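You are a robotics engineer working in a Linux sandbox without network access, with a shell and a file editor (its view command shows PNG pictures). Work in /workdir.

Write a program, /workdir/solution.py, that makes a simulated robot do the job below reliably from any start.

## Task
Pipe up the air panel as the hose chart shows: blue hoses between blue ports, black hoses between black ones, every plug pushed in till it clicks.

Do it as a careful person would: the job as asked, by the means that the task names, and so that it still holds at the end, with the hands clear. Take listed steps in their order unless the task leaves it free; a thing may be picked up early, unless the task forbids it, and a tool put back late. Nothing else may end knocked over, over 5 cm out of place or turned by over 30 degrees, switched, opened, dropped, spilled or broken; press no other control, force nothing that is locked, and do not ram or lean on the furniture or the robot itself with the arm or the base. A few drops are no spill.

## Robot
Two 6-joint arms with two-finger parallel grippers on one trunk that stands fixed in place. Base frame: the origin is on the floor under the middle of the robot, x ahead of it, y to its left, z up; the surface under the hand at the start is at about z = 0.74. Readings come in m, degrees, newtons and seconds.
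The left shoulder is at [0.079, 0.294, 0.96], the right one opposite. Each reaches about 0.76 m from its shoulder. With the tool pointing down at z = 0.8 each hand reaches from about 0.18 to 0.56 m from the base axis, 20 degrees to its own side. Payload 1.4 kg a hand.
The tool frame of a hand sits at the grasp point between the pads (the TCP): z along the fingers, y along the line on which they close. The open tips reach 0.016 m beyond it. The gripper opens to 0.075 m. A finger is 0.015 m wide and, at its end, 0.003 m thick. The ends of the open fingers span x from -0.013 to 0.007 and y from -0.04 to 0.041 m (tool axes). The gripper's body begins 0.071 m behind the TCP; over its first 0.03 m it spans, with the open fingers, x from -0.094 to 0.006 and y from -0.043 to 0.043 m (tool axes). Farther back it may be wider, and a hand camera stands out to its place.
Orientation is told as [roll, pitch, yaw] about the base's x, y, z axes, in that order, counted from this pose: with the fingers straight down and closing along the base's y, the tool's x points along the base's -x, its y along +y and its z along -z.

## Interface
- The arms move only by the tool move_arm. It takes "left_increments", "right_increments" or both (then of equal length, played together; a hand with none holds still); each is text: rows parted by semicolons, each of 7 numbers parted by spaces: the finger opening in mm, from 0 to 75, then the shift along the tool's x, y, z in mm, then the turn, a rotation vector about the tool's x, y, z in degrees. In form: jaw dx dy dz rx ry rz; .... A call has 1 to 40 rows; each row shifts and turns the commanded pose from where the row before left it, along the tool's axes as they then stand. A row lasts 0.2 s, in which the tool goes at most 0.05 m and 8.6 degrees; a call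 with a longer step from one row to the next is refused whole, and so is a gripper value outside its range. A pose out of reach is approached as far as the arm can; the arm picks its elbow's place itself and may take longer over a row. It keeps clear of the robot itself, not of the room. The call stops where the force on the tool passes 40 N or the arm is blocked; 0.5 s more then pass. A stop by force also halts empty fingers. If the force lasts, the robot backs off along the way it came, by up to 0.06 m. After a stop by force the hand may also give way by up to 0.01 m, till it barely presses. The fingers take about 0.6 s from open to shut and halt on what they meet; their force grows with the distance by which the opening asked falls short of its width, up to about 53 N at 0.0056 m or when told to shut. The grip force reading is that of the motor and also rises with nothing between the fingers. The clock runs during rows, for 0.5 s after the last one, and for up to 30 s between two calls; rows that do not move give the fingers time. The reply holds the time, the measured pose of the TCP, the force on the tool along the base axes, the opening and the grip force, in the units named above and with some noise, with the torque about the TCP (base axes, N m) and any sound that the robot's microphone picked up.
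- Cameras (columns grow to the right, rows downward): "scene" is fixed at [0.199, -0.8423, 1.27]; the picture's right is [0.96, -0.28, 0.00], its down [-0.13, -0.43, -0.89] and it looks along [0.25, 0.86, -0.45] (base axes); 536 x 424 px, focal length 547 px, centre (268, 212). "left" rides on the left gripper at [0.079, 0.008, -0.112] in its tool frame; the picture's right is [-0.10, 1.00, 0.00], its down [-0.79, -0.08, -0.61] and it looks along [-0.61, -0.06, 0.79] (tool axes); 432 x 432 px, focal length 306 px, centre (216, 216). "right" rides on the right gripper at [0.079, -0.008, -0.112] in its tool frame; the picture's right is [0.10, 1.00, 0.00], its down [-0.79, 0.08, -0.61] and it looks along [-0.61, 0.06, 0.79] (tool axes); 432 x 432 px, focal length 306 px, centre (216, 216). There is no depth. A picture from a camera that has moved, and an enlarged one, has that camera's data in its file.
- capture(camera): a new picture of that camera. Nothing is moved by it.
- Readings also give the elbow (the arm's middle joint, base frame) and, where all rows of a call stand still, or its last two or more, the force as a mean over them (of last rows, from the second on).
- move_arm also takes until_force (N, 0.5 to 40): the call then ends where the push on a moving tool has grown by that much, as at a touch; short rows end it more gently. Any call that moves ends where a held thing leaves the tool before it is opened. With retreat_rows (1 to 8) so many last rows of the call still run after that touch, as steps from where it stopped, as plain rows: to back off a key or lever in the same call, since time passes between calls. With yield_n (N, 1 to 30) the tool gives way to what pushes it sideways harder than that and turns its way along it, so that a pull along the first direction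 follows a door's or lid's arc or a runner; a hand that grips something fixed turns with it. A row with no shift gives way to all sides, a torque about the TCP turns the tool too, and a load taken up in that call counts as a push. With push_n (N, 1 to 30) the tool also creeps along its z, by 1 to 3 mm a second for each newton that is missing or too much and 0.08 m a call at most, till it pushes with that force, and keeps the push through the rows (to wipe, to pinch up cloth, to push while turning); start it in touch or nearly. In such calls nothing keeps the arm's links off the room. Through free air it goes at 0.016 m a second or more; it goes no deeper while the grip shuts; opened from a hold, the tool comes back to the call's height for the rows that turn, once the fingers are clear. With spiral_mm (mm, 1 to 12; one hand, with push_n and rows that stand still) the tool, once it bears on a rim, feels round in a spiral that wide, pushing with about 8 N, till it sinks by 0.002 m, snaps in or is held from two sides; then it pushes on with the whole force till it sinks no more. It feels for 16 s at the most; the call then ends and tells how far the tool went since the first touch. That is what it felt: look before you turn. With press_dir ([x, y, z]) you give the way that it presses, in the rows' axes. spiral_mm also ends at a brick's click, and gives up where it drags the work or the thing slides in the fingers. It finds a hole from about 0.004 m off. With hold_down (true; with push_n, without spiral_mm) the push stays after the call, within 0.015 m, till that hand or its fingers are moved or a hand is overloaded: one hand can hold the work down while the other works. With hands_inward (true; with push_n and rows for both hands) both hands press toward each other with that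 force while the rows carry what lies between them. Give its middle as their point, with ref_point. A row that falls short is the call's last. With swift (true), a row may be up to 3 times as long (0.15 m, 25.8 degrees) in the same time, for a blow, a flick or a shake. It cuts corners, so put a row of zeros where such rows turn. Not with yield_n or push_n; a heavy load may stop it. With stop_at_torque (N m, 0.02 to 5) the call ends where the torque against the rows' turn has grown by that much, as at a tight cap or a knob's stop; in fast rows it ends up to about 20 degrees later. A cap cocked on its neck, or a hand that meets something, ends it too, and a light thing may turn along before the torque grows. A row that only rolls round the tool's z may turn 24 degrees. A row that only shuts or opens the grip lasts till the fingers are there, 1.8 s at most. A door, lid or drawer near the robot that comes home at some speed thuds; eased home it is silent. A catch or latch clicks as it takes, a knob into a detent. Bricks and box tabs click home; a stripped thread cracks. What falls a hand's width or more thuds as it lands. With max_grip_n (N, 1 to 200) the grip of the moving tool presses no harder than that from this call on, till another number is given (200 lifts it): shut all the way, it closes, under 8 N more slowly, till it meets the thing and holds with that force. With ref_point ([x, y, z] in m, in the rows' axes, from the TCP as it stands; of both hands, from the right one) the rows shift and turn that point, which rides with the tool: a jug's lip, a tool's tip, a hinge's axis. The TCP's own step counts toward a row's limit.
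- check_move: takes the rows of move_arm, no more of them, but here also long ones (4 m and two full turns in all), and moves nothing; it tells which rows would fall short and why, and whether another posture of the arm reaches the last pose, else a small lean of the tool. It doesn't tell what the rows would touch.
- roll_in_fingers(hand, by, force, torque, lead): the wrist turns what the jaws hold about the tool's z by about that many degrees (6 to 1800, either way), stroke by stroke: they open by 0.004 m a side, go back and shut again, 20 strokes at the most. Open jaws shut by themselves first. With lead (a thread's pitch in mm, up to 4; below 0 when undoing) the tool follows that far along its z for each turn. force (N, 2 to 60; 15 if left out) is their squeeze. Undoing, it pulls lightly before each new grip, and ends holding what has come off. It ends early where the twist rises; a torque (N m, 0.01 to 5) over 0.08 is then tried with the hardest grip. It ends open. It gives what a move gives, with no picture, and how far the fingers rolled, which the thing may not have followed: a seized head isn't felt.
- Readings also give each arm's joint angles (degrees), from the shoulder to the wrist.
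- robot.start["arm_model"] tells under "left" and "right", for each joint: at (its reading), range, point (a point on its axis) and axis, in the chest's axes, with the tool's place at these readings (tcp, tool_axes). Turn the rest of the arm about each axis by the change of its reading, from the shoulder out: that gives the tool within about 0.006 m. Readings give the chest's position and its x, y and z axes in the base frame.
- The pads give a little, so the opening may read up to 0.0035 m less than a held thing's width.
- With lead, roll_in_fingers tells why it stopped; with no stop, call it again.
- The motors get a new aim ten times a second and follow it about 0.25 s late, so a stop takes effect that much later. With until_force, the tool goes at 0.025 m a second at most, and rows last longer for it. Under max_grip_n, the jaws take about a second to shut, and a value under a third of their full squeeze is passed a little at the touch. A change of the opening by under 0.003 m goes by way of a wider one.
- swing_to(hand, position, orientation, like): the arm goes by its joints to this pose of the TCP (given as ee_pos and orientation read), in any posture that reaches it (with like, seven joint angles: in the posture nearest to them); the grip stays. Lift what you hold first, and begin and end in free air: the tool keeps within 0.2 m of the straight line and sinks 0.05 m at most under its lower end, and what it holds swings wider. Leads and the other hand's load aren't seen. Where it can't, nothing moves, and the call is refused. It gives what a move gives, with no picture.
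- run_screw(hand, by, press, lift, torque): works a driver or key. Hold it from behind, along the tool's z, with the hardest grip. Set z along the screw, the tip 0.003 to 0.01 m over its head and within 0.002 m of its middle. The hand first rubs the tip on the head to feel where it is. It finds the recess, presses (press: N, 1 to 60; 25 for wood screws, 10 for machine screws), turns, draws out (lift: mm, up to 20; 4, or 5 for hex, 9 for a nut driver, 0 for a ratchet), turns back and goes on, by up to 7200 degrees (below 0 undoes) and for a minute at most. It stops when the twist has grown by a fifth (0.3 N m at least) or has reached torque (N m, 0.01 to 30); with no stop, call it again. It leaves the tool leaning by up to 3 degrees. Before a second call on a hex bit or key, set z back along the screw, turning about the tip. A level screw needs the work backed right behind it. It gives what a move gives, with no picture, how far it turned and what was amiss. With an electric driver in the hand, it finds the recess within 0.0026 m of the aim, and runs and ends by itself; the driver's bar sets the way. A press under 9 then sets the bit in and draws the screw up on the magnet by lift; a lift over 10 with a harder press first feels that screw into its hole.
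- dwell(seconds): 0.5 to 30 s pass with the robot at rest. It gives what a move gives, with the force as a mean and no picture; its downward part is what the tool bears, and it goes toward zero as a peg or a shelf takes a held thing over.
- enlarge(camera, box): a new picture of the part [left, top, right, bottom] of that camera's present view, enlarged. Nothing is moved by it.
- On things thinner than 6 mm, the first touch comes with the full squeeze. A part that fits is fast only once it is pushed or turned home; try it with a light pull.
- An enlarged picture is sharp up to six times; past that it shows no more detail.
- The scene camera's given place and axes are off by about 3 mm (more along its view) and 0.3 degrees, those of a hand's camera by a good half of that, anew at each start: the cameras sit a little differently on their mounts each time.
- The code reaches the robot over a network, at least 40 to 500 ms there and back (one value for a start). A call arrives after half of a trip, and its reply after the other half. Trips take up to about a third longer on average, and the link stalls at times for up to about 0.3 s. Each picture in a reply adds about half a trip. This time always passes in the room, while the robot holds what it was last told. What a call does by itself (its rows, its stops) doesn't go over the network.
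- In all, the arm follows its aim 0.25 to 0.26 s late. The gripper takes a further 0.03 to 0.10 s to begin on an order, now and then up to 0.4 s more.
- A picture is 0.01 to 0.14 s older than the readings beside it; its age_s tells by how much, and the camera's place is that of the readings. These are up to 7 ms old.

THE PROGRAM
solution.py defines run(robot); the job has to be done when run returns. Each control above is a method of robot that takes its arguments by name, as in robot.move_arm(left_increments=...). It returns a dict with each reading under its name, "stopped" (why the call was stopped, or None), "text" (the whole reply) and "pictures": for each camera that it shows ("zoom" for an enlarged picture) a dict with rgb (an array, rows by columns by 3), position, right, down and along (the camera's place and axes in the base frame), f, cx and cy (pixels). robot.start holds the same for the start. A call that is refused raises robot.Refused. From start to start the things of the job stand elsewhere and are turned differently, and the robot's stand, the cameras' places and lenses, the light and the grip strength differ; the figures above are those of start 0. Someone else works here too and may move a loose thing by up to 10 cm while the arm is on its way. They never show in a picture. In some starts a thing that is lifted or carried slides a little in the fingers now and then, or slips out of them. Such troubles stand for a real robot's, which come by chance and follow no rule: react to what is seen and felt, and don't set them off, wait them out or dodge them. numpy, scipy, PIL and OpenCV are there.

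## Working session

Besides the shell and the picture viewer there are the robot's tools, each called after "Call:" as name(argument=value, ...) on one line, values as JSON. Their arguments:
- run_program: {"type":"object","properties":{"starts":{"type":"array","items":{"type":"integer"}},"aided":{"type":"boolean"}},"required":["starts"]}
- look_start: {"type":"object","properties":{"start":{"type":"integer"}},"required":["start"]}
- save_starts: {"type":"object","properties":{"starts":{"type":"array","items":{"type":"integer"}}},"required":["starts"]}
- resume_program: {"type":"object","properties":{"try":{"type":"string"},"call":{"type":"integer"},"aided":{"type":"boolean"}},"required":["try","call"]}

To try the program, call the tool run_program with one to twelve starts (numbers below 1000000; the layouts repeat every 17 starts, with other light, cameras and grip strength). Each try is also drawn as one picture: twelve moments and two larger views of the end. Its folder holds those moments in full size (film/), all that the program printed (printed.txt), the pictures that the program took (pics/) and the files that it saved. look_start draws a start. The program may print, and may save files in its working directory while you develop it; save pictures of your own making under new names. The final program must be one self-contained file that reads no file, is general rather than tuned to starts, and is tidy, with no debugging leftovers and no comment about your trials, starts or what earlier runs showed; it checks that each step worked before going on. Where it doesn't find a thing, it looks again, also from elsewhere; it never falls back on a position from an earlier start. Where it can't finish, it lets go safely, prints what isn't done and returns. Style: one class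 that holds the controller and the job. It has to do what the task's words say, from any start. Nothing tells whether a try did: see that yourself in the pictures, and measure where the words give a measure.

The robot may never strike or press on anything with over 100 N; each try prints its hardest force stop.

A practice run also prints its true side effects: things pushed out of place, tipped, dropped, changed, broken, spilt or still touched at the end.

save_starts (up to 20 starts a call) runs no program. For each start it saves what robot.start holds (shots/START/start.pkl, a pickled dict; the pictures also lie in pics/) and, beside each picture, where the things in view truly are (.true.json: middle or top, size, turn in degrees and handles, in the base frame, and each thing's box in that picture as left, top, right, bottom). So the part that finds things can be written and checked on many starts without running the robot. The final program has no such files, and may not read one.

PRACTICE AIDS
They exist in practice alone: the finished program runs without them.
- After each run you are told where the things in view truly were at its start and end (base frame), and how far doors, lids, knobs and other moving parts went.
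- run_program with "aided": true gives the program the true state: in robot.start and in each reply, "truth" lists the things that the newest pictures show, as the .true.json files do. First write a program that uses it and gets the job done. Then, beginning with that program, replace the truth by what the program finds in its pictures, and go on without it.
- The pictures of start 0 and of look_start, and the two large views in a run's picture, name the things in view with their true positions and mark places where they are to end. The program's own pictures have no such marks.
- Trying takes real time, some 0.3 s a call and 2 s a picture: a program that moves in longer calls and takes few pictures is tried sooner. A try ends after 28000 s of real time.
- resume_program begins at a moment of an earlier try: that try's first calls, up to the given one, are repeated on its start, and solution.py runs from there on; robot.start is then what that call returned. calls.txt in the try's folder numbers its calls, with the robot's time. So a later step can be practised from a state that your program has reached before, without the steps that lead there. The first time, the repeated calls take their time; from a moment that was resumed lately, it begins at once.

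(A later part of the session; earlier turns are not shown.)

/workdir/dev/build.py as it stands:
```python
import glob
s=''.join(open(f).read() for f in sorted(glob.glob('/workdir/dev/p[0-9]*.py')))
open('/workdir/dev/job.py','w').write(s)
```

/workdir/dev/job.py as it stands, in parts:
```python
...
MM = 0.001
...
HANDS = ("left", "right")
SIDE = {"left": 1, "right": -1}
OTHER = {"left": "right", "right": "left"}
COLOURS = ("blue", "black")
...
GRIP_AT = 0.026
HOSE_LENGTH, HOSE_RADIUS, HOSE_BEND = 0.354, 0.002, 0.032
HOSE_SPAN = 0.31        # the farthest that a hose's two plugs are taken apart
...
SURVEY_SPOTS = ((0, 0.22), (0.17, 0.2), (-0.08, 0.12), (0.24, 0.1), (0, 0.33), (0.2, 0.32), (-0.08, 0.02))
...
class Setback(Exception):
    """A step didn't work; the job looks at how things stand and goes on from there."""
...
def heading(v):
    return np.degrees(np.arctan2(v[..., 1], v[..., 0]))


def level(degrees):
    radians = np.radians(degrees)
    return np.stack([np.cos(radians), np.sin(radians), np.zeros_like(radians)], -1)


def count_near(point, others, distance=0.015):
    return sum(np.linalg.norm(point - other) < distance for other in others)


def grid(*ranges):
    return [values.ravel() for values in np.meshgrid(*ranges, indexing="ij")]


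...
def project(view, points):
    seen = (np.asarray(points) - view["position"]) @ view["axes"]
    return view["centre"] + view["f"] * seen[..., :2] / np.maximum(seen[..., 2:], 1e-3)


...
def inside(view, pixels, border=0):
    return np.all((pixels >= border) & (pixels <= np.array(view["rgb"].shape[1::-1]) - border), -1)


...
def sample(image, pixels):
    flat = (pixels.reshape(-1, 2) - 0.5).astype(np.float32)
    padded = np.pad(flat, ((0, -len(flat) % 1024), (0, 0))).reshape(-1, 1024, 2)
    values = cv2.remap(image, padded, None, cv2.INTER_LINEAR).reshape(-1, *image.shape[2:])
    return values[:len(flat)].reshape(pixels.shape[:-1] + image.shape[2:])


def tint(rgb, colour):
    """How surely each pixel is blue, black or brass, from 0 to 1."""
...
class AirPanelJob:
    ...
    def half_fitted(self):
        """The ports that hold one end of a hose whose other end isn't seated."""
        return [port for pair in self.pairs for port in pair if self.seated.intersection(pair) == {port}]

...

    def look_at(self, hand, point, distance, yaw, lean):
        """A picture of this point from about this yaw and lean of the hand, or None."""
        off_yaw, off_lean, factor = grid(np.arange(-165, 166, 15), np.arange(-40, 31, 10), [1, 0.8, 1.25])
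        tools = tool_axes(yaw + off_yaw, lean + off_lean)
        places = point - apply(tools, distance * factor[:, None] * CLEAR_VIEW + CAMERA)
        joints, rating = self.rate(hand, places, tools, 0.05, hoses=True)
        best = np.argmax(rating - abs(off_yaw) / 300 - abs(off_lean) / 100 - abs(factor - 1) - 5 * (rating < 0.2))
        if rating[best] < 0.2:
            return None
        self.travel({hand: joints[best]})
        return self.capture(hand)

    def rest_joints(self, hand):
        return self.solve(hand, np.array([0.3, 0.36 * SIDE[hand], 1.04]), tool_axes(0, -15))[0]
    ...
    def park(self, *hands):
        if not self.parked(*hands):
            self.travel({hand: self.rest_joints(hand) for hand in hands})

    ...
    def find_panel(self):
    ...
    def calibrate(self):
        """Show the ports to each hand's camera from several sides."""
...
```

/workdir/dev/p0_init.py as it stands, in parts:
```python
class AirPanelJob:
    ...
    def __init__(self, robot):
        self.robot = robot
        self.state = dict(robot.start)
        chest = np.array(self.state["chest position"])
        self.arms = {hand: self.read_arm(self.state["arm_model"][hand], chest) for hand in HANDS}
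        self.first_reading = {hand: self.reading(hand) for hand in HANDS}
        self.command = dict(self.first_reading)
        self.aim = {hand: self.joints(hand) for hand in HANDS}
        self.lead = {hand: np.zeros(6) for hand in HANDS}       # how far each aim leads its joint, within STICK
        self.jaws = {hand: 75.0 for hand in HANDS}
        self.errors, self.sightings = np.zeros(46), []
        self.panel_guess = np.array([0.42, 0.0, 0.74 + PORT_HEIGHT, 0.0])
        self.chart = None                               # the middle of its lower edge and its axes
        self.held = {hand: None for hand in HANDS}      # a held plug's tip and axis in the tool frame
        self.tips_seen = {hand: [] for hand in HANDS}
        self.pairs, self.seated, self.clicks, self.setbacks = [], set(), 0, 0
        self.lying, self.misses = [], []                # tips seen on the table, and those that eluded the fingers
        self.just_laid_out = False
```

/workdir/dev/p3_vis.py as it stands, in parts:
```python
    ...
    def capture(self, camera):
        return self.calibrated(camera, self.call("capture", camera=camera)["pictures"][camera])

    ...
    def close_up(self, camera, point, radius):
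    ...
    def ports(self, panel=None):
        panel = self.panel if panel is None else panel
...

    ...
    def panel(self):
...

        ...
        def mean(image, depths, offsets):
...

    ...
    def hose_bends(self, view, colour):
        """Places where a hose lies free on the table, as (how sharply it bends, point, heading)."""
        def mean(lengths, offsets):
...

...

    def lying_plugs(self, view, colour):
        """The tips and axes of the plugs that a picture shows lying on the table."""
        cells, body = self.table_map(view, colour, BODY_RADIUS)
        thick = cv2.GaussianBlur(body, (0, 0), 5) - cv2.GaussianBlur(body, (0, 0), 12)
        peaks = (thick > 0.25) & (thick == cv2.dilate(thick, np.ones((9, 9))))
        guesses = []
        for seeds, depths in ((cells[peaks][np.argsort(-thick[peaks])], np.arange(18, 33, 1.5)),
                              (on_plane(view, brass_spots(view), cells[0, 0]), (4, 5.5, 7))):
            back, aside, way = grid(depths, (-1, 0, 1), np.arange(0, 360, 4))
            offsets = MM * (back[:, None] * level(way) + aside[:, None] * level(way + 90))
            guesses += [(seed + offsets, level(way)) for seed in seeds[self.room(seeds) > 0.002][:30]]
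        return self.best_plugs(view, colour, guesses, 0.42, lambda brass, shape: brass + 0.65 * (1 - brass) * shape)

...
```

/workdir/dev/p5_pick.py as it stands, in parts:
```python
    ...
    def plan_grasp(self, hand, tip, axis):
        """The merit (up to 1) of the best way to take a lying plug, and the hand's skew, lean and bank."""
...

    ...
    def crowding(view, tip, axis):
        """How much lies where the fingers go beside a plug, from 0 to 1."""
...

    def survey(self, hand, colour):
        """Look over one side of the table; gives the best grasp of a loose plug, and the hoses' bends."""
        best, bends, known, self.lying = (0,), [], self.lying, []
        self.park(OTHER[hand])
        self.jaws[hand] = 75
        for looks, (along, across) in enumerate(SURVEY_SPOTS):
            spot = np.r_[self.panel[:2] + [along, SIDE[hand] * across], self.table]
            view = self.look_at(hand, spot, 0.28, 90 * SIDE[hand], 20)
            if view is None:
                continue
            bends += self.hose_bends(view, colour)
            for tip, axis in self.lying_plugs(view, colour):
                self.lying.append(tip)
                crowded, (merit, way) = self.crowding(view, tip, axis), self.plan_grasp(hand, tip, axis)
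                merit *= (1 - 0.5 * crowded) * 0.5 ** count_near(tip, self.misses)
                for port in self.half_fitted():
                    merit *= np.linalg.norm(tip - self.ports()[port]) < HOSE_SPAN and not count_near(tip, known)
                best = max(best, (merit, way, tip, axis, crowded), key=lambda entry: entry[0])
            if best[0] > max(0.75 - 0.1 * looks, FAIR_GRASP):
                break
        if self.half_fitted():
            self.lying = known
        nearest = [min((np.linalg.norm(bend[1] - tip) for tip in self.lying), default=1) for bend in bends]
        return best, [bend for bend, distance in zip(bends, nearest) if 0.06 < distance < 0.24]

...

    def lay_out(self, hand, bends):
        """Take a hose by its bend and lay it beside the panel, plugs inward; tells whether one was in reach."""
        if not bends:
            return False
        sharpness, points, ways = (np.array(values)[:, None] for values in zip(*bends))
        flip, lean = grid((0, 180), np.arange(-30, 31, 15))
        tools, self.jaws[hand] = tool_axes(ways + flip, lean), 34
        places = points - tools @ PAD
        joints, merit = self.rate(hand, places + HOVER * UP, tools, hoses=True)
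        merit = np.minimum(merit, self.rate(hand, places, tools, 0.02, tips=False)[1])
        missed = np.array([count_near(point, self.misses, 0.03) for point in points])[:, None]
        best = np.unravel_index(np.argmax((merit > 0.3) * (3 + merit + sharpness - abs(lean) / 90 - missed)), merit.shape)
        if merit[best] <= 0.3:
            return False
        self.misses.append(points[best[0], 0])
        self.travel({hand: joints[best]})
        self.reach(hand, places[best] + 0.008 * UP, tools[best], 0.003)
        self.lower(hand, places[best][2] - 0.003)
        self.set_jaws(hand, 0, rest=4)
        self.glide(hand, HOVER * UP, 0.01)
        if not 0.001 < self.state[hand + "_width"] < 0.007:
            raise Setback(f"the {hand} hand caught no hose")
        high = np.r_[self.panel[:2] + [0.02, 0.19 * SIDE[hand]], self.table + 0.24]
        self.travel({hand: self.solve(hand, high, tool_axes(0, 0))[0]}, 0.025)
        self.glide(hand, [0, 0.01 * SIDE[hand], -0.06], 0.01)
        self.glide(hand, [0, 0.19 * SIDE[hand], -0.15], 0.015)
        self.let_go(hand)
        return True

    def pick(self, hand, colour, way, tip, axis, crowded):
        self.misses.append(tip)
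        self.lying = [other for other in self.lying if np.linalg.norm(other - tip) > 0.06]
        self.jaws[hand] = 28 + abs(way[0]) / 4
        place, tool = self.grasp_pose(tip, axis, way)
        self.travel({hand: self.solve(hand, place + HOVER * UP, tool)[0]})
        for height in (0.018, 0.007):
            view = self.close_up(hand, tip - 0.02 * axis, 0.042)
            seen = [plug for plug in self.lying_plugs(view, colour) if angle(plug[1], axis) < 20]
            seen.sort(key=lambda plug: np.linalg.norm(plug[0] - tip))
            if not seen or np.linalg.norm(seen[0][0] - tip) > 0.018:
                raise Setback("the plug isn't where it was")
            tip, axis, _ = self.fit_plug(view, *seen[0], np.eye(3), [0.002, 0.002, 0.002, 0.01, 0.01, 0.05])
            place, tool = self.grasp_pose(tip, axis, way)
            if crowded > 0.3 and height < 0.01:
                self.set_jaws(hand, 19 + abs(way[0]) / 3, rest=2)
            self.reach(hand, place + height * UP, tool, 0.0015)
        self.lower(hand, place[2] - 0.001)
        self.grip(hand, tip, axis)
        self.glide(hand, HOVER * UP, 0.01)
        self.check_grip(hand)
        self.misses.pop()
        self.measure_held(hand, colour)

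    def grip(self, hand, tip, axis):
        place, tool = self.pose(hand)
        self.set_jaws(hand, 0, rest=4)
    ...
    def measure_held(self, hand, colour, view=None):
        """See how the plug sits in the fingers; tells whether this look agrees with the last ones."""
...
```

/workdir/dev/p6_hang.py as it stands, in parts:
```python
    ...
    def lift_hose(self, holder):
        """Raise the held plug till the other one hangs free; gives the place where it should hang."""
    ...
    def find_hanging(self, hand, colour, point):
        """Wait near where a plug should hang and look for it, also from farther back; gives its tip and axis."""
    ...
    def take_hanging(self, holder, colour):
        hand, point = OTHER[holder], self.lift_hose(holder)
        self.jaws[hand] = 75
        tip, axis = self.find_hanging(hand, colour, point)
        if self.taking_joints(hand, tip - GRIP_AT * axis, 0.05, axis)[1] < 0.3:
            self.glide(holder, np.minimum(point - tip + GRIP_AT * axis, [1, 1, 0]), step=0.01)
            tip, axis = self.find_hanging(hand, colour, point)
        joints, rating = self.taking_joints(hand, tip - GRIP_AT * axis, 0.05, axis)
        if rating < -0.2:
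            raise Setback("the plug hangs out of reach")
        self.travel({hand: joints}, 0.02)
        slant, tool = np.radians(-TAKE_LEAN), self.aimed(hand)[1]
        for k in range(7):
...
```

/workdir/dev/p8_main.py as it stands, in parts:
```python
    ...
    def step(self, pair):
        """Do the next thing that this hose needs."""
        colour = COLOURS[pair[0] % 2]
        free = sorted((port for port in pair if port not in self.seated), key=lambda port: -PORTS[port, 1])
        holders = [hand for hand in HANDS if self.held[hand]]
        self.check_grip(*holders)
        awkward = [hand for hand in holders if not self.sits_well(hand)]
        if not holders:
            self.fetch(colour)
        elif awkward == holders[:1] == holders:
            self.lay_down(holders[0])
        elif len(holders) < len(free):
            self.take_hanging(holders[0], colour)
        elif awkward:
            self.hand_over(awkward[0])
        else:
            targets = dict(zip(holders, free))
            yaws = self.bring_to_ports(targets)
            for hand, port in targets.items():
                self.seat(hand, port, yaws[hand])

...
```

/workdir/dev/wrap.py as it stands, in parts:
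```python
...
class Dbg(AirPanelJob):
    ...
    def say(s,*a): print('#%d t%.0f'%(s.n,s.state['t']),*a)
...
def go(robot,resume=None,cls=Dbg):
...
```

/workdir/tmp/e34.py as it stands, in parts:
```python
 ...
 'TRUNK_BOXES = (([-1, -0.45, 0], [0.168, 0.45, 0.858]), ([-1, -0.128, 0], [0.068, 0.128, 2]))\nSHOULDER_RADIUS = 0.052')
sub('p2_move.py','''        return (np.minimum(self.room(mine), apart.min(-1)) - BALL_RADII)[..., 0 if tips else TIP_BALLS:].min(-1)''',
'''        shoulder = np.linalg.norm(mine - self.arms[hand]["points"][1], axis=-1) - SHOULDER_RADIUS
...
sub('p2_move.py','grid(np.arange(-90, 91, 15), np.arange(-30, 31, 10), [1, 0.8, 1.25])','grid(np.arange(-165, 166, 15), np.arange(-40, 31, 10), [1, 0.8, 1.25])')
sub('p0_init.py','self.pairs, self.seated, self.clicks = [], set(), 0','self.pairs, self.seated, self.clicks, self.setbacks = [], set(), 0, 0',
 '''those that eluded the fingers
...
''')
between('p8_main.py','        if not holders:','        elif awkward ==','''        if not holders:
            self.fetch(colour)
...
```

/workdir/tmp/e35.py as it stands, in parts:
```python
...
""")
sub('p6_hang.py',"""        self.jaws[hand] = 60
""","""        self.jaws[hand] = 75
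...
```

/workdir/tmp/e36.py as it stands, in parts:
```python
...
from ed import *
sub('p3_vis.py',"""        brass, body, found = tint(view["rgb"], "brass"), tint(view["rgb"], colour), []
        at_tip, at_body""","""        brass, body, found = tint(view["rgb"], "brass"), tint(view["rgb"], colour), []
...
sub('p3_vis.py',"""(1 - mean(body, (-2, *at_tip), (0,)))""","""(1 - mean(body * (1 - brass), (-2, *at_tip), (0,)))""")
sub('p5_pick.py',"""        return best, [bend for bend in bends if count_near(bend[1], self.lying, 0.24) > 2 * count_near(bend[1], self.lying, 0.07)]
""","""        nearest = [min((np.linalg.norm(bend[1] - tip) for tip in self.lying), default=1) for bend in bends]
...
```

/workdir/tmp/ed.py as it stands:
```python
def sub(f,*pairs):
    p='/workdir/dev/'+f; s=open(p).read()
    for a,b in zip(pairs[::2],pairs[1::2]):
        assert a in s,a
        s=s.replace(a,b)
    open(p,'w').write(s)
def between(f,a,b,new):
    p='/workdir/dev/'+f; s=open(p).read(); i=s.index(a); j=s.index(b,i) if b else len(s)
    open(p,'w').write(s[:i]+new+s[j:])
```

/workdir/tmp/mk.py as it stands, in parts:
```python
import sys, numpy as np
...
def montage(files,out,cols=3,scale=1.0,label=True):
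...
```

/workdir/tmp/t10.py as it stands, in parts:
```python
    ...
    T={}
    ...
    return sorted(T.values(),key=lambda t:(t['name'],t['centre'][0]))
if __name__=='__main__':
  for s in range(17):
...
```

View /workdir/tmp/a.png

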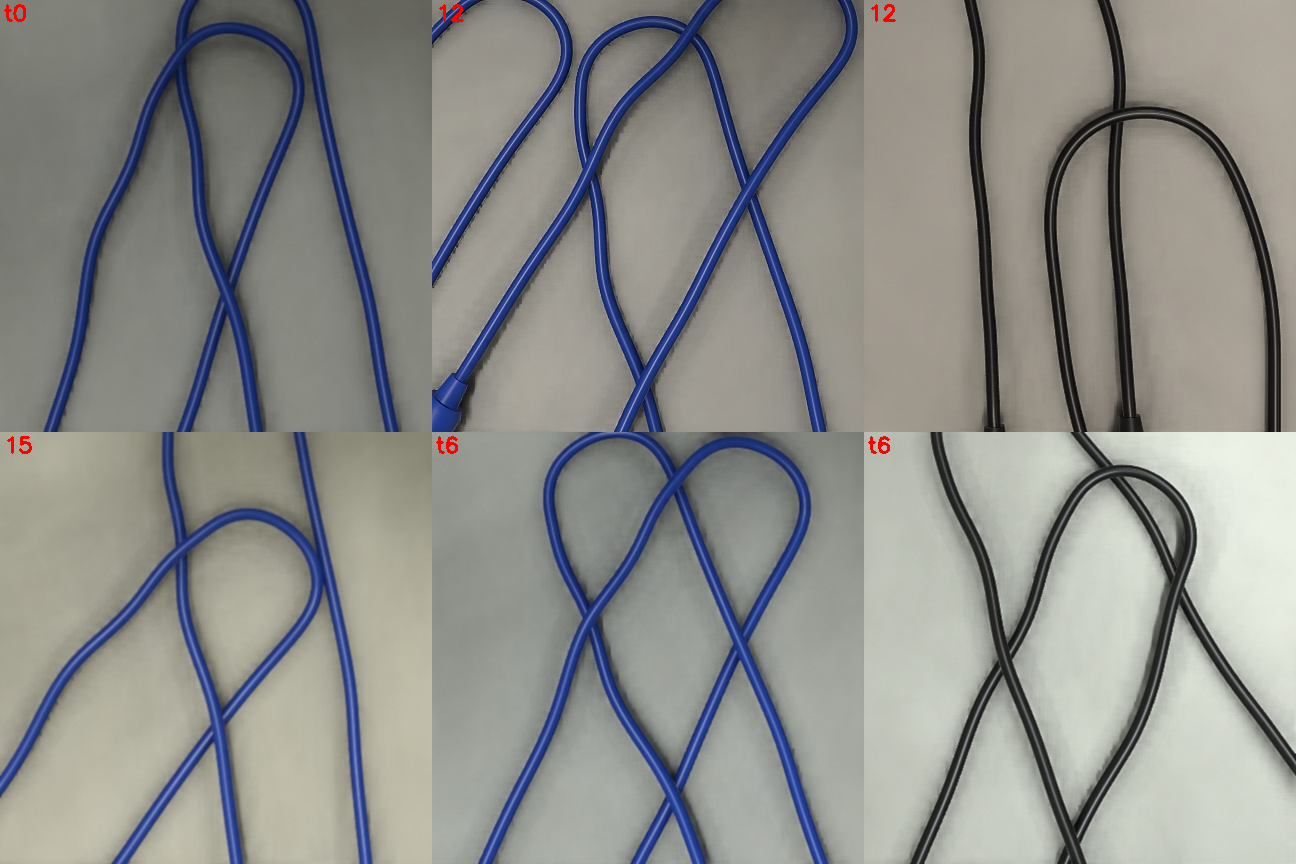

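```bash
cd /workdir
cat > tmp/e37.py <<'EOF'
import sys; sys.path.insert(0,'/workdir/tmp')
from ed import *
sub('p2_move.py','''    def look_at(self, hand, point, distance, yaw, lean):
        """A picture of this point from about this yaw and lean of the hand, or None."""''','''    def look_at(self, hand, point, distance, yaw, lean, radius=None):
        """A picture, or a close-up, of this point from about this yaw and lean of the hand, or None."""''')
sub('p2_move.py','''        return self.capture(hand)

    def rest_joints''','''        return self.close_up(hand, point, radius) if radius else self.capture(hand)

    def rest_joints''')
sub('p3_vis.py','''    def lying_plugs(self''','''    def trace_hose(self, view, colour, tip, axis):
        """Points and headings a millimetre apart along a lying hose, from its plug to about its bend."""
        image, point, way, points = tint(view["rgb"], colour), tip - 0.047 * axis, heading(-axis), []
        point[2] = self.table + HOSE_RADIUS
        ahead, offset = (MM * values[:, None, None] for values in grid(np.arange(0, 15, 2), (-3, -1.3, 0, 1.3, 3)))
        for _ in range(50):
            aside, bend = grid(np.linspace(-1, 1, 9) * 0.6 if points else np.arange(-7, 7, 0.5), np.arange(-12, 13, 2))
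            starts = point + MM * aside[:, None] * level(way + 90)
            pixels = project(view, starts + ahead * level(way + bend) + offset * level(way + bend + 90))
            fit = np.mean(sample(image, pixels) * np.where(abs(offset[..., 0]) < HOSE_RADIUS, 5 / 3, -0.5), 0)
            k = np.argmax(fit - (bend / 60) ** 2)
            if fit[k] < 0.45 or not inside(view, pixels[:, k], 3).all():
                break
            way += bend[k]
            points += [(starts[k] + step * MM * level(way), way) for step in range(3)]
            point = starts[k] + 3 * MM * level(way)
        return points

    def lying_plugs(self''')
EOF
python3 tmp/e37.py; python3 dev/build.py
cat > solution.py <<'EOF'
import sys; sys.path.insert(0,'/workdir/dev')
import wrap,pickle
from job import *
class P(wrap.Dbg):
    def run(s):
        s.find_panel(); s.calibrate(); out=[]
        for hand,col in zip(HANDS,COLOURS):
            s.park(*HANDS); P=[]
            for along,across in ((0,.22),(.15,.2),(-.08,.2)):
                v=s.look_at(hand,np.r_[s.panel[:2]+[along,SIDE[hand]*across],s.table],.28,90*SIDE[hand],20)
                for tip,ax in s.lying_plugs(v,col) if v else []:
                    if not count_near(tip,[p[0] for p in P]): P.append((tip,ax))
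            for tip,ax in sorted(P,key=lambda p:p[0][0]):
                v=s.look_at(hand,tip-.125*ax,.3,heading(-ax),20,.09)
                out.append((col,tip,ax,v))
        pickle.dump((out,s.table),open('legs.pkl','wb'))
def run(robot): wrap.go(robot,cls=P)
EOF
```

```text
(no output)
```

Call:
run_program(starts=[17,23,40,29,32,103], aided=true)

```text
start 17: the program ran to its end; ended at 93 s after 62 calls; force stops 0; side effects: none; picture: runs/026_start17/film.png
truly, at the start (base frame, m): blue air hose middle [0.416, 0.358, 0.744]; blue hose plug middle [0.385, 0.253, 0.746], turned -6.0 degrees; blue hose plug middle [0.423, 0.247, 0.746], turned -3.0 degrees; black air hose middle [0.295, -0.293, 0.742]; black hose plug middle [0.316, -0.184, 0.746], turned -22.0 degrees; black hose plug middle [0.353, -0.199, 0.746], turned -22.0 degrees; blue air hose middle [0.448, 0.381, 0.744]; blue hose plug middle [0.467, 0.271, 0.747], turned 9.0 degrees; blue hose plug middle [0.505, 0.285, 0.746], turned 22.0 degrees; black air hose middle [0.466, -0.337, 0.743]; black hose plug middle [0.46, -0.226, 0.746], turned -6.0 degrees; black hose plug middle [0.5, -0.231, 0.746], turned -4.0 degrees; blue air hose middle [0.669, 0.364, 0.743]; blue hose plug middle [0.592, 0.285, 0.746], turned 142.0 degrees; blue hose plug middle [0.625, 0.263, 0.746], turned 144.0 degrees; black air hose middle [0.634, -0.32, 0.743]
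truly, at the end (base frame, m): blue air hose middle [0.416, 0.358, 0.744]; blue hose plug middle [0.385, 0.253, 0.746], turned -6.0 degrees; blue hose plug middle [0.423, 0.247, 0.746], turned -3.0 degrees; black air hose middle [0.295, -0.293, 0.742]; black hose plug middle [0.316, -0.184, 0.746], turned -22.0 degrees; black hose plug middle [0.353, -0.199, 0.746], turned -22.0 degrees; blue air hose middle [0.448, 0.381, 0.744]; blue hose plug middle [0.467, 0.271, 0.747], turned 9.0 degrees; blue hose plug middle [0.505, 0.285, 0.746], turned 22.0 degrees; black air hose middle [0.466, -0.337, 0.743]; black hose plug middle [0.46, -0.226, 0.746], turned -6.0 degrees; black hose plug middle [0.5, -0.231, 0.746], turned -4.0 degrees; blue air hose middle [0.669, 0.364, 0.743]; blue hose plug middle [0.592, 0.285, 0.746], turned 142.0 degrees; blue hose plug middle [0.625, 0.263, 0.746], turned 144.0 degrees; black air hose middle [0.634, -0.32, 0.743]

start 23: the program ran to its end; ended at 97 s after 62 calls; force stops 0; side effects: none; picture: runs/026_start23/film.png
truly, at the start (base frame, m): blue air hose middle [0.362, 0.3, 0.745]; blue hose plug middle [0.287, 0.219, 0.746], turned -32.0 degrees; blue hose plug middle [0.319, 0.198, 0.746], turned -33.0 degrees; black air hose middle [0.321, -0.376, 0.744]; black hose plug middle [0.23, -0.303, 0.746], turned 41.0 degrees; black hose plug middle [0.3, -0.264, 0.747], turned 13.0 degrees; blue air hose middle [0.372, 0.299, 0.745]; blue hose plug middle [0.386, 0.188, 0.747], turned -155.0 degrees; blue hose plug middle [0.417, 0.2, 0.746], turned -165.0 degrees; black air hose middle [0.329, -0.338, 0.744]; black hose plug middle [0.345, -0.226, 0.746], turned 163.0 degrees; black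 hose plug middle [0.383, -0.243, 0.746], turned 161.0 degrees; blue air hose middle [0.505, 0.284, 0.743]; blue hose plug middle [0.475, 0.178, 0.746], turned 170.0 degrees; blue hose plug middle [0.514, 0.174, 0.746], turned 172.0 degrees; black air hose middle [0.559, -0.361, 0.743]
truly, at the end (base frame, m): blue air hose middle [0.362, 0.3, 0.745]; blue hose plug middle [0.287, 0.219, 0.746], turned -32.0 degrees; blue hose plug middle [0.319, 0.198, 0.746], turned -33.0 degrees; black air hose middle [0.321, -0.376, 0.744]; black hose plug middle [0.23, -0.303, 0.746], turned 41.0 degrees; black hose plug middle [0.3, -0.264, 0.747], turned 13.0 degrees; blue air hose middle [0.372, 0.299, 0.745]; blue hose plug middle [0.386, 0.188, 0.747], turned -155.0 degrees; blue hose plug middle [0.417, 0.2, 0.746], turned -165.0 degrees; black air hose middle [0.329, -0.338, 0.744]; black hose plug middle [0.345, -0.226, 0.746], turned 163.0 degrees; black hose plug middle [0.383, -0.243, 0.746], turned 161.0 degrees; blue air hose middle [0.505, 0.284, 0.743]; blue hose plug middle [0.475, 0.178, 0.746], turned 170.0 degrees; black air hose middle [0.559, -0.361, 0.743]; black hose plug middle [0.482, -0.281, 0.746], turned 35.0 degrees

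start 40: the program ran to its end; ended at 93 s after 62 calls; force stops 0; side effects: none; picture: runs/026_start40/film.png
truly, at the start (base frame, m): blue air hose middle [0.363, 0.3, 0.745]; blue hose plug middle [0.287, 0.219, 0.746], turned -32.0 degrees; blue hose plug middle [0.319, 0.198, 0.746], turned -33.0 degrees; black air hose middle [0.321, -0.376, 0.744]; black hose plug middle [0.23, -0.303, 0.746], turned 41.0 degrees; black hose plug middle [0.3, -0.264, 0.747], turned 12.0 degrees; blue air hose middle [0.373, 0.299, 0.745]; blue hose plug middle [0.386, 0.188, 0.747], turned -155.0 degrees; blue hose plug middle [0.417, 0.2, 0.746], turned -165.0 degrees; black air hose middle [0.329, -0.338, 0.744]; black hose plug middle [0.345, -0.226, 0.746], turned 163.0 degrees; black hose plug middle [0.383, -0.243, 0.746], turned 161.0 degrees; blue air hose middle [0.505, 0.284, 0.743]; blue hose plug middle [0.475, 0.178, 0.746], turned 170.0 degrees; blue hose plug middle [0.514, 0.174, 0.746], turned 172.0 degrees; black air hose middle [0.559, -0.361, 0.743]
truly, at the end (base frame, m): blue air hose middle [0.363, 0.3, 0.745]; blue hose plug middle [0.287, 0.219, 0.746], turned -32.0 degrees; blue hose plug middle [0.319, 0.198, 0.746], turned -33.0 degrees; black air hose middle [0.321, -0.376, 0.744]; black hose plug middle [0.23, -0.303, 0.746], turned 41.0 degrees; black hose plug middle [0.3, -0.264, 0.747], turned 12.0 degrees; blue air hose middle [0.373, 0.299, 0.745]; blue hose plug middle [0.386, 0.188, 0.747], turned -155.0 degrees; blue hose plug middle [0.417, 0.2, 0.746], turned -165.0 degrees; black air hose middle [0.329, -0.338, 0.744]; black hose plug middle [0.345, -0.226, 0.746], turned 163.0 degrees; black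 hose plug middle [0.383, -0.243, 0.746], turned 161.0 degrees; blue air hose middle [0.505, 0.284, 0.743]; blue hose plug middle [0.475, 0.178, 0.746], turned 170.0 degrees; blue hose plug middle [0.514, 0.174, 0.746], turned 172.0 degrees; black air hose middle [0.559, -0.361, 0.743]

start 29: the program ran to its end; ended at 101 s after 63 calls; force stops 0; side effects: none; picture: runs/026_start29/film.png
truly, at the start (base frame, m): blue air hose middle [0.432, 0.272, 0.743]; blue hose plug middle [0.368, 0.182, 0.746], turned 153.0 degrees; blue hose plug middle [0.405, 0.165, 0.746], turned 155.0 degrees; black air hose middle [0.353, -0.301, 0.744]; black hose plug middle [0.315, -0.198, 0.746], turned 11.0 degrees; black hose plug middle [0.354, -0.191, 0.746], turned -171.0 degrees; blue air hose middle [0.521, 0.294, 0.745]; blue hose plug middle [0.453, 0.209, 0.746], turned -26.0 degrees; blue hose plug middle [0.499, 0.181, 0.747], turned -41.0 degrees; black air hose middle [0.396, -0.373, 0.743]; black hose plug middle [0.363, -0.267, 0.746], turned 8.0 degrees; black hose plug middle [0.403, -0.262, 0.746], turned 11.0 degrees; blue air hose middle [0.528, 0.265, 0.743]; blue hose plug middle [0.551, 0.157, 0.746], turned 26.0 degrees; blue hose plug middle [0.588, 0.172, 0.746], turned 19.0 degrees; black air hose middle [0.598, -0.404, 0.743]
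truly, at the end (base frame, m): blue air hose middle [0.432, 0.272, 0.743]; blue hose plug middle [0.368, 0.182, 0.746], turned 153.0 degrees; blue hose plug middle [0.405, 0.165, 0.746], turned 155.0 degrees; black air hose middle [0.353, -0.301, 0.744]; black hose plug middle [0.315, -0.198, 0.746], turned 11.0 degrees; black hose plug middle [0.354, -0.191, 0.746], turned -171.0 degrees; blue air hose middle [0.521, 0.294, 0.745]; blue hose plug middle [0.453, 0.209, 0.746], turned -26.0 degrees; blue hose plug middle [0.499, 0.181, 0.747], turned -41.0 degrees; black air hose middle [0.396, -0.373, 0.743]; black hose plug middle [0.363, -0.267, 0.746], turned 8.0 degrees; black hose plug middle [0.403, -0.262, 0.746], turned 11.0 degrees; blue air hose middle [0.528, 0.265, 0.743]; blue hose plug middle [0.551, 0.157, 0.746], turned 26.0 degrees; blue hose plug middle [0.588, 0.172, 0.746], turned 19.0 degrees; black air hose middle [0.598, -0.404, 0.743]

start 32: the program ran to its end; ended at 97 s after 62 calls; force stops 0; side effects: none; picture: runs/026_start32/film.png
truly, at the start (base frame, m): blue air hose middle [0.395, 0.343, 0.744]; blue hose plug middle [0.331, 0.255, 0.746], turned -24.0 degrees; blue hose plug middle [0.365, 0.235, 0.746], turned -23.0 degrees; black air hose middle [0.323, -0.284, 0.743]; black hose plug middle [0.341, -0.175, 0.746], turned -18.0 degrees; black hose plug middle [0.379, -0.189, 0.746], turned -16.0 degrees; blue air hose middle [0.43, 0.388, 0.744]; blue hose plug middle [0.446, 0.277, 0.747], turned -119.0 degrees; blue hose plug middle [0.478, 0.292, 0.746], turned 14.0 degrees; black air hose middle [0.503, -0.334, 0.743]; black hose plug middle [0.465, -0.23, 0.746], turned 11.0 degrees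; black hose plug middle [0.505, -0.224, 0.746], turned 13.0 degrees; blue air hose middle [0.621, 0.348, 0.743]; blue hose plug middle [0.563, 0.253, 0.746], turned 154.0 degrees; blue hose plug middle [0.601, 0.239, 0.746], turned 157.0 degrees; black air hose middle [0.614, -0.301, 0.743]
truly, at the end (base frame, m): blue air hose middle [0.395, 0.343, 0.744]; blue hose plug middle [0.331, 0.255, 0.746], turned -24.0 degrees; blue hose plug middle [0.365, 0.235, 0.746], turned -23.0 degrees; black air hose middle [0.323, -0.284, 0.743]; black hose plug middle [0.341, -0.175, 0.746], turned -18.0 degrees; black hose plug middle [0.379, -0.189, 0.746], turned -16.0 degrees; blue air hose middle [0.43, 0.388, 0.744]; blue hose plug middle [0.446, 0.277, 0.747], turned -119.0 degrees; blue hose plug middle [0.478, 0.292, 0.746], turned 14.0 degrees; black air hose middle [0.503, -0.334, 0.743]; black hose plug middle [0.465, -0.23, 0.746], turned 11.0 degrees; black hose plug middle [0.505, -0.224, 0.746], turned 13.0 degrees; blue air hose middle [0.621, 0.348, 0.743]; blue hose plug middle [0.563, 0.253, 0.746], turned 154.0 degrees; blue hose plug middle [0.601, 0.239, 0.746], turned 157.0 degrees; black air hose middle [0.614, -0.301, 0.743]

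start 103: the program ran to its end; ended at 113 s after 63 calls; force stops 0; side effects: none; picture: runs/026_start103/film.png
truly, at the start (base frame, m): blue air hose middle [0.308, 0.235, 0.743]; blue hose plug middle [0.274, 0.129, 0.746], turned 168.0 degrees; blue hose plug middle [0.313, 0.124, 0.746], turned 170.0 degrees; black air hose middle [0.32, -0.349, 0.743]; black hose plug middle [0.263, -0.253, 0.746], turned 22.0 degrees; black hose plug middle [0.301, -0.239, 0.746], turned 24.0 degrees; blue air hose middle [0.42, 0.265, 0.743]; blue hose plug middle [0.424, 0.154, 0.746], turned -173.0 degrees; blue hose plug middle [0.463, 0.163, 0.746], turned -170.0 degrees; black air hose middle [0.408, -0.375, 0.743]; black hose plug middle [0.411, -0.264, 0.746], turned -10.0 degrees; black hose plug middle [0.45, -0.273, 0.746], turned -8.0 degrees; blue air hose middle [0.563, 0.25, 0.743]; blue hose plug middle [0.515, 0.15, 0.746], turned 160.0 degrees; blue hose plug middle [0.554, 0.14, 0.746], turned 163.0 degrees; black air hose middle [0.603, -0.372, 0.743]
truly, at the end (base frame, m): blue air hose middle [0.308, 0.235, 0.743]; blue hose plug middle [0.274, 0.129, 0.746], turned 168.0 degrees; blue hose plug middle [0.313, 0.124, 0.746], turned 170.0 degrees; black air hose middle [0.32, -0.349, 0.743]; black hose plug middle [0.263, -0.253, 0.746], turned 22.0 degrees; black hose plug middle [0.301, -0.239, 0.746], turned 24.0 degrees; blue air hose middle [0.42, 0.265, 0.743]; blue hose plug middle [0.424, 0.154, 0.746], turned -173.0 degrees; blue hose plug middle [0.463, 0.163, 0.746], turned -170.0 degrees; black air hose middle [0.408, -0.375, 0.743]; black hose plug middle [0.411, -0.264, 0.746], turned -10.0 degrees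; black hose plug middle [0.45, -0.273, 0.746], turned -8.0 degrees; blue air hose middle [0.563, 0.25, 0.743]; blue hose plug middle [0.515, 0.15, 0.746], turned 160.0 degrees; blue hose plug middle [0.554, 0.14, 0.746], turned 163.0 degrees; black air hose middle [0.603, -0.372, 0.743]
```

```bash
cd /workdir/tmp; cat > t30.py <<'EOF'
from t10 import *
import glob
from mk import montage
class J(AirPanelJob):
    def __init__(s,t): s.t=t
    table=property(lambda s:s.t)
def load():
    for d in sorted(glob.glob('/workdir/runs/026_*')):
        out,t=pickle.load(open(d+'/legs.pkl','rb'))
        for k,(col,tip,ax,v) in enumerate(out):
            if v is not None: yield d.split('start')[1],k,J(t),col,tip,ax,v
def strip(j,v,col,tip,ax):
    P=j.trace_hose(v,col,tip,ax)
    if len(P)<5: return None
    pts=gaussian_filter1d(np.array([p[0] for p in P]),2,axis=0,mode='nearest'); w=gaussian_filter1d(np.array([p[1] for p in P]),3,mode='nearest')
    i=np.arange(0,len(P)-1,1/3); pts=np.column_stack([np.interp(i,range(len(P)),c) for c in pts.T]); w=np.interp(i,range(len(P)),w)
    off=np.arange(-15,16)/3*MM
    return sample(v['rgb'],project(v,pts+off[:,None,None]*level(w+90)))
if __name__=='__main__':
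  ims=[]
  for s,k,j,col,tip,ax,v in load():
    im=np.zeros((36,520,3),np.uint8); S=strip(j,v,col,tip,ax)
    if S is not None: im[:31,70:70+S.shape[1]]=np.clip(S*1.5,0,255)
    cv2.putText(im,f'{s}.{k}',(2,20),0,.55,(255,255,0),1); ims.append(im)
  n=(len(ims)+2)//3; ims+= [0*im]*(3*n-len(ims)); montage([ims[c*n+r] for r in range(n) for c in range(3)],'a.png',3)
EOF
python3 t30.py
```

```text
(no output)
```

View /workdir/tmp/a.png

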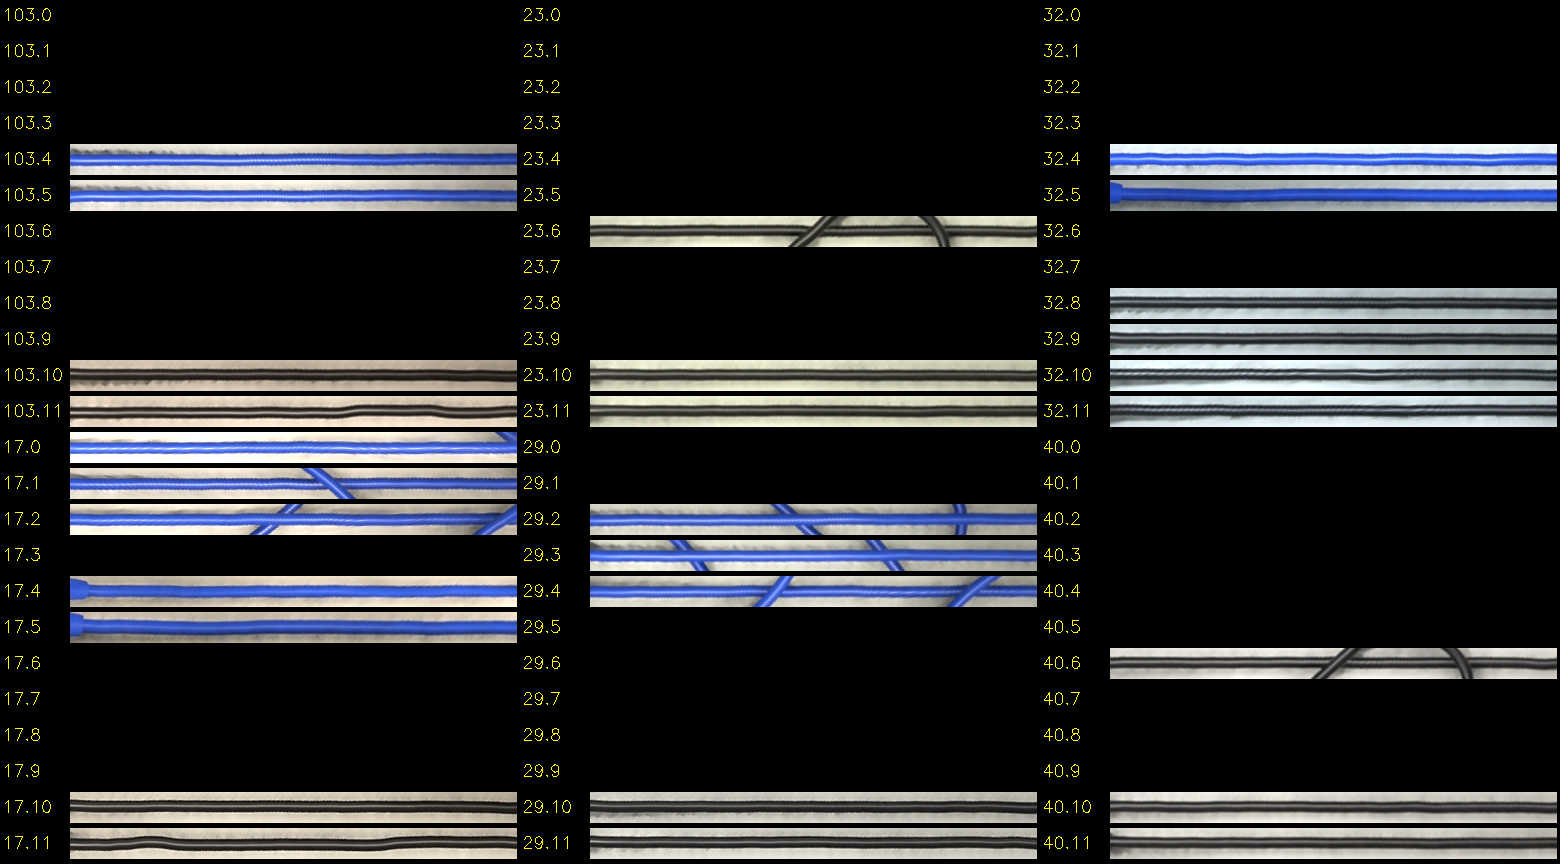

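```bash
cd /workdir; sed -i 's/tip - 0.047 \* axis, heading(-axis)/tip - 0.06 * axis, heading(-axis)/; s/for _ in range(50):/for _ in range(46):/' dev/p3_vis.py; python3 dev/build.py; cd tmp; cat > t31.py <<'EOF'
from t30 import *
ims=[]
for s,k,j,col,tip,ax,v in load():
    im=np.zeros((36,520,3),np.uint8); S=strip(j,v,col,tip,ax); txt=''
    if S is not None:
        im[:31,100:100+S.shape[1]]=np.clip(S*1.5,0,255)
        g=gaussian_filter1d(np.log(S.mean(2)+5)[11:20],2,axis=1,order=1); e=gaussian_filter1d((g**2).mean(0),5)**.5
        sc=e[12:-12].max()/np.median(e); txt='%.1f'%sc; im[33:35,100+12+e[12:-12].argmax()]=255
    else: print(s,k,project(v,tip-.06*ax).round(),end='; ')
    cv2.putText(im,f'{s}.{k} {txt}',(2,20),0,.45,(255,255,0),1); ims.append(im)
n=(len(ims)+2)//3; ims+= [0*im]*(3*n-len(ims)); montage([ims[c*n+r] for r in range(n) for c in range(3)],'a.png',3)
EOF
python3 t31.py
```

```text
(no output)
```

View /workdir/tmp/a.png

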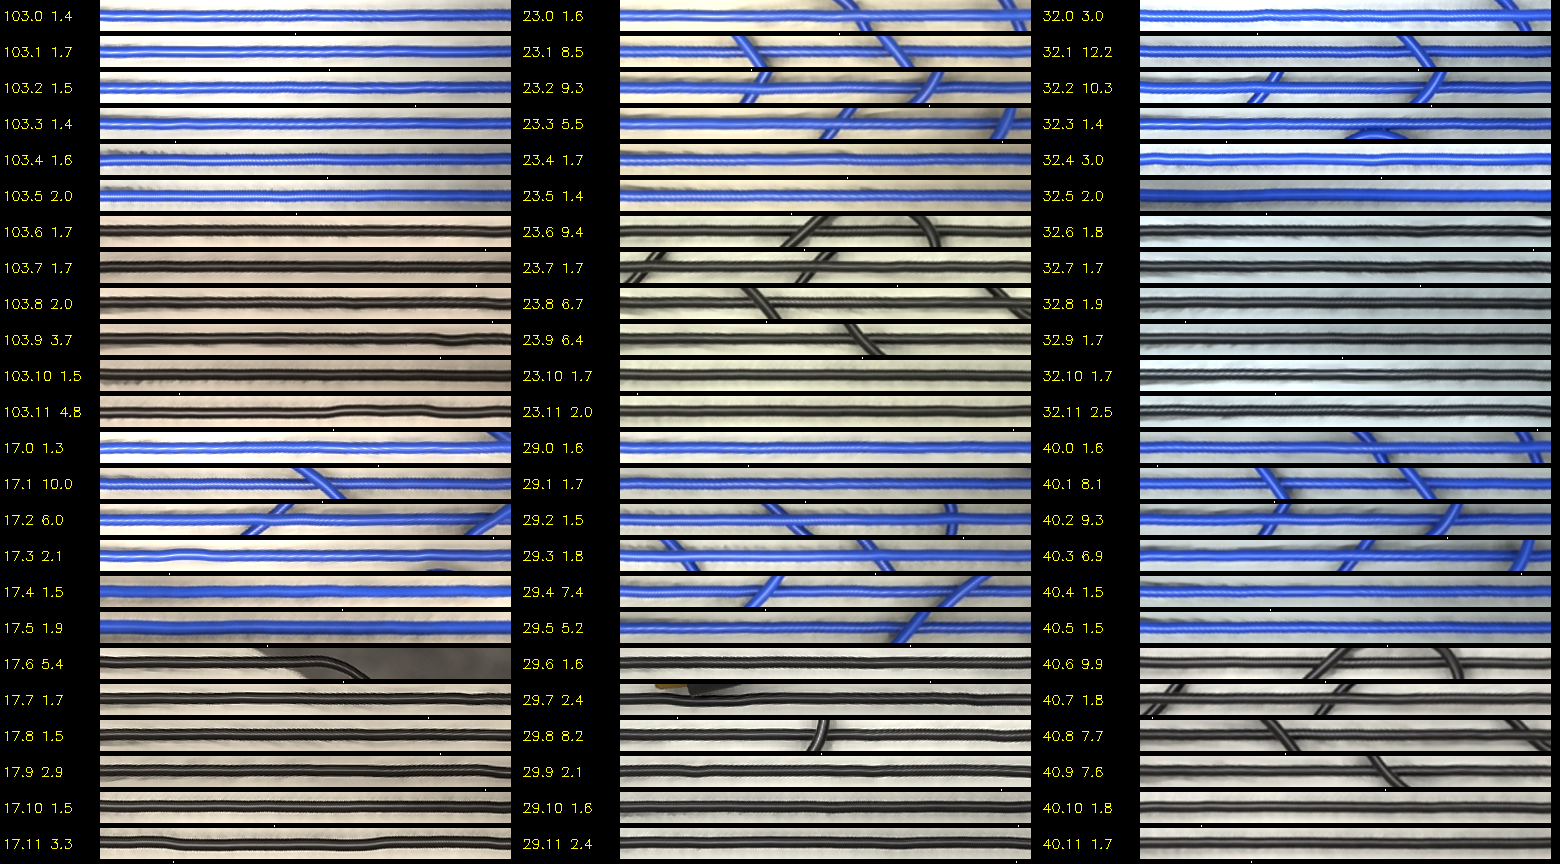

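```bash
cd /workdir; cat > tmp/e38.py <<'EOF'
import sys; sys.path.insert(0,'/workdir/tmp')
from ed import *
between('p3_vis.py','    def trace_hose(self','    def lying_plugs(self','''    def hose_strip(self, view, colour, tip, axis):
        """A lying hose from its plug to about its bend, drawn straight at three pixels a millimetre."""
        image = cv2.morphologyEx(tint(view["rgb"], colour), cv2.MORPH_CLOSE, np.ones((5, 5)))
        ahead, offset = (MM * values[:, None, None] for values in grid(np.arange(0, 15, 2), (-3, -1.3, 0, 1.3, 3)))
        point, way, track = np.r_[(tip - 0.06 * axis)[:2], self.table + HOSE_RADIUS], heading(-axis), []
        for _ in range(46):
            aside, bend = grid(np.linspace(-0.6, 0.6, 9) if track else np.arange(-7, 7, 0.5), np.arange(-12, 13, 2))
            starts = point + MM * aside[:, None] * level(way + 90)
            pixels = project(view, starts + ahead * level(way + bend) + offset * level(way + bend + 90))
            fit = np.mean(sample(image, pixels) * np.where(abs(offset[..., 0]) < HOSE_RADIUS, 5 / 3, -0.5), 0)
            k = np.argmax(fit - (bend / 60) ** 2)
            way += bend[k]
            track += [[*(starts[k] + step * MM / 3 * level(way)), way] for step in range(9)]
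            point = starts[k] + 3 * MM * level(way)
            if fit[k] < 0.45:
                break
        track = gaussian_filter1d(track, 7, axis=0, mode="nearest")
        across = np.arange(-15, 16)[:, None, None] * MM / 3 * level(track[:, 3] + 90)
        return sample(view["rgb"], project(view, track[:, :3] + across))

    @staticmethod
    def crossed_over(strip, colour):
        """Whether the shading along a straightened hose breaks where another one meets it from both sides."""
        change = gaussian_filter1d(np.log(strip[11:20].mean(2) + 5), 2, axis=1, order=1)
        change = np.sqrt(gaussian_filter1d(np.mean(change ** 2, 0), 5))
        beside = cv2.dilate(tint(strip, colour), np.ones((3, 61)))
        return np.max(change * np.minimum(beside[3], beside[-4])) > 4 * np.median(change)

''')
sub('p5_pick.py','''    def survey(self, hand, colour):''','''    def buried(self, hand, colour, tip, axis):
        """Whether another hose lies over this plug's; lifting it could then knot the two together."""
        view = self.look_at(hand, tip - 0.12 * axis, 0.3, heading(-axis), 20, radius=0.09)
        return bool(view) and self.crossed_over(self.hose_strip(view, colour, tip, axis), colour)

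    def survey(self, hand, colour):''')
between('p5_pick.py','        best, bends, known, self.lying = ','            if best[0] > max(','''        best, bends, buried, known, self.lying = (0,), [], [], self.lying, []
        self.park(OTHER[hand])
        self.jaws[hand] = 75
        for looks, (along, across) in enumerate(SURVEY_SPOTS):
            spot = np.r_[self.panel[:2] + [along, SIDE[hand] * across], self.table]
            view, grasps = self.look_at(hand, spot, 0.28, 90 * SIDE[hand], 20), []
            if view is None:
                continue
            bends += self.hose_bends(view, colour)
            for tip, axis in self.lying_plugs(view, colour):
                self.lying.append(tip)
                crowded, (merit, way) = self.crowding(view, tip, axis), self.plan_grasp(hand, tip, axis)
                merit *= (1 - 0.5 * crowded) * 0.5 ** count_near(tip, self.misses)
                for port in self.half_fitted():
                    merit *= np.linalg.norm(tip - self.ports()[port]) < HOSE_SPAN and not count_near(tip, known)
                grasps.append((merit, way, tip, axis, crowded))
            for merit, way, tip, axis, crowded in sorted(grasps, key=lambda grasp: -grasp[0]):
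                if merit > best[0] and (count_near(tip, buried) or self.buried(hand, colour, tip, axis)):
                    buried.append(tip)
                    merit *= 0.3
                best = max(best, (merit, way, tip, axis, crowded), key=lambda grasp: grasp[0])
''')
EOF
python3 tmp/e38.py; python3 dev/build.py; cd tmp; cat > t31.py <<'EOF'
from t30 import *
o={}
for s,k,j,col,tip,ax,v in load():
    strip=j.hose_strip(v,col,tip,ax)
    change = gaussian_filter1d(np.log(strip[11:20].mean(2) + 5), 2, axis=1, order=1)
    change = np.sqrt(gaussian_filter1d(np.mean(change ** 2, 0), 5))
    beside = cv2.dilate(tint(strip, col), np.ones((3, 61)))
    o.setdefault(s,[]).append('%d:%.1f%s'%(k,np.max(change * np.minimum(beside[3], beside[-4]))/np.median(change),'*' if j.crossed_over(strip,col) else ''))
for s in o: print(s,*o[s])
EOF
python3 t31.py
```

```text
103 0:0.0 1:0.0 2:0.0 3:0.0 4:0.0 5:0.0 6:0.0 7:0.0 8:0.0 9:0.0 10:0.0 11:0.0
17 0:0.0 1:11.7* 2:7.1* 3:0.0 4:0.0 5:0.0 6:2.2 7:0.0 8:0.0 9:0.0 10:0.0 11:0.0
23 0:1.5 1:9.1* 2:9.4* 3:5.9* 4:0.0 5:0.0 6:10.5* 7:1.5 8:5.6* 9:5.1* 10:0.0 11:0.0
29 0:0.0 1:0.0 2:1.6 3:2.1 4:7.6* 5:5.6* 6:0.0 7:0.0 8:8.0* 9:0.0 10:0.0 11:0.0
32 0:1.5 1:11.8* 2:10.6* 3:0.0 4:0.0 5:0.0 6:0.0 7:0.0 8:0.0 9:0.0 10:0.0 11:0.0
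40 0:1.9 1:9.3* 2:10.6* 3:7.0* 4:0.0 5:0.0 6:8.6* 7:1.5 8:7.2* 9:6.7* 10:0.0 11:0.0
```

```bash
cd /workdir; cat > tmp/e39.py <<'EOF'
import sys; sys.path.insert(0,'/workdir/tmp')
from ed import *
sub('p3_vis.py','> 4 * np.median(change)','> 3.5 * np.median(change)')
sub('p0_init.py','''        self.just_laid_out = False
''','''        self.just_laid_out = False
        self.takes_left = 0                             # tries at a hanging plug before the hose is put down again
''')
sub('p5_pick.py','''        self.misses.pop()
''','''        self.misses.pop()
        self.takes_left = 3
''')
sub('p6_hang.py','''        hand, point = OTHER[holder], self.lift_hose(holder)
        self.jaws[hand] = 75
        tip, axis = self.find_hanging(hand, colour, point)
''','''        self.takes_left -= 1
        hand, point = OTHER[holder], self.lift_hose(holder)
        self.jaws[hand] = 75
        tip, axis = self.find_hanging(hand, colour, point)
        if tip[2] + GRIP_AT > point[2] + 0.04:
            self.takes_left -= 1
            raise Setback("the hose doesn't hang free")
''')
sub('p6_hang.py','''                self.measure_held(hand, colour)
                return
''','''                self.measure_held(hand, colour)
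                self.takes_left = 3
                return
''')
sub('p8_main.py','''        elif awkward == holders[:1] == holders:''','''        elif len(holders) == 1 and (awkward or self.takes_left <= 0):''')
sub('wrap.py','''    def lay_out(s''','''    def buried(s,hand,colour,tip,axis):
        r=super().buried(hand,colour,tip,axis)
        if r: s.say(' NOTE buried',tip.round(3))
        return r
    def lay_out(s''')
EOF
python3 tmp/e39.py; python3 dev/build.py; cat > tmp/stub.py <<'EOF'
import sys; sys.path.insert(0,'/workdir/dev')
import wrap
def run(robot): wrap.go(robot)
EOF
cp tmp/stub.py solution.py
```

```text
(no output)
```

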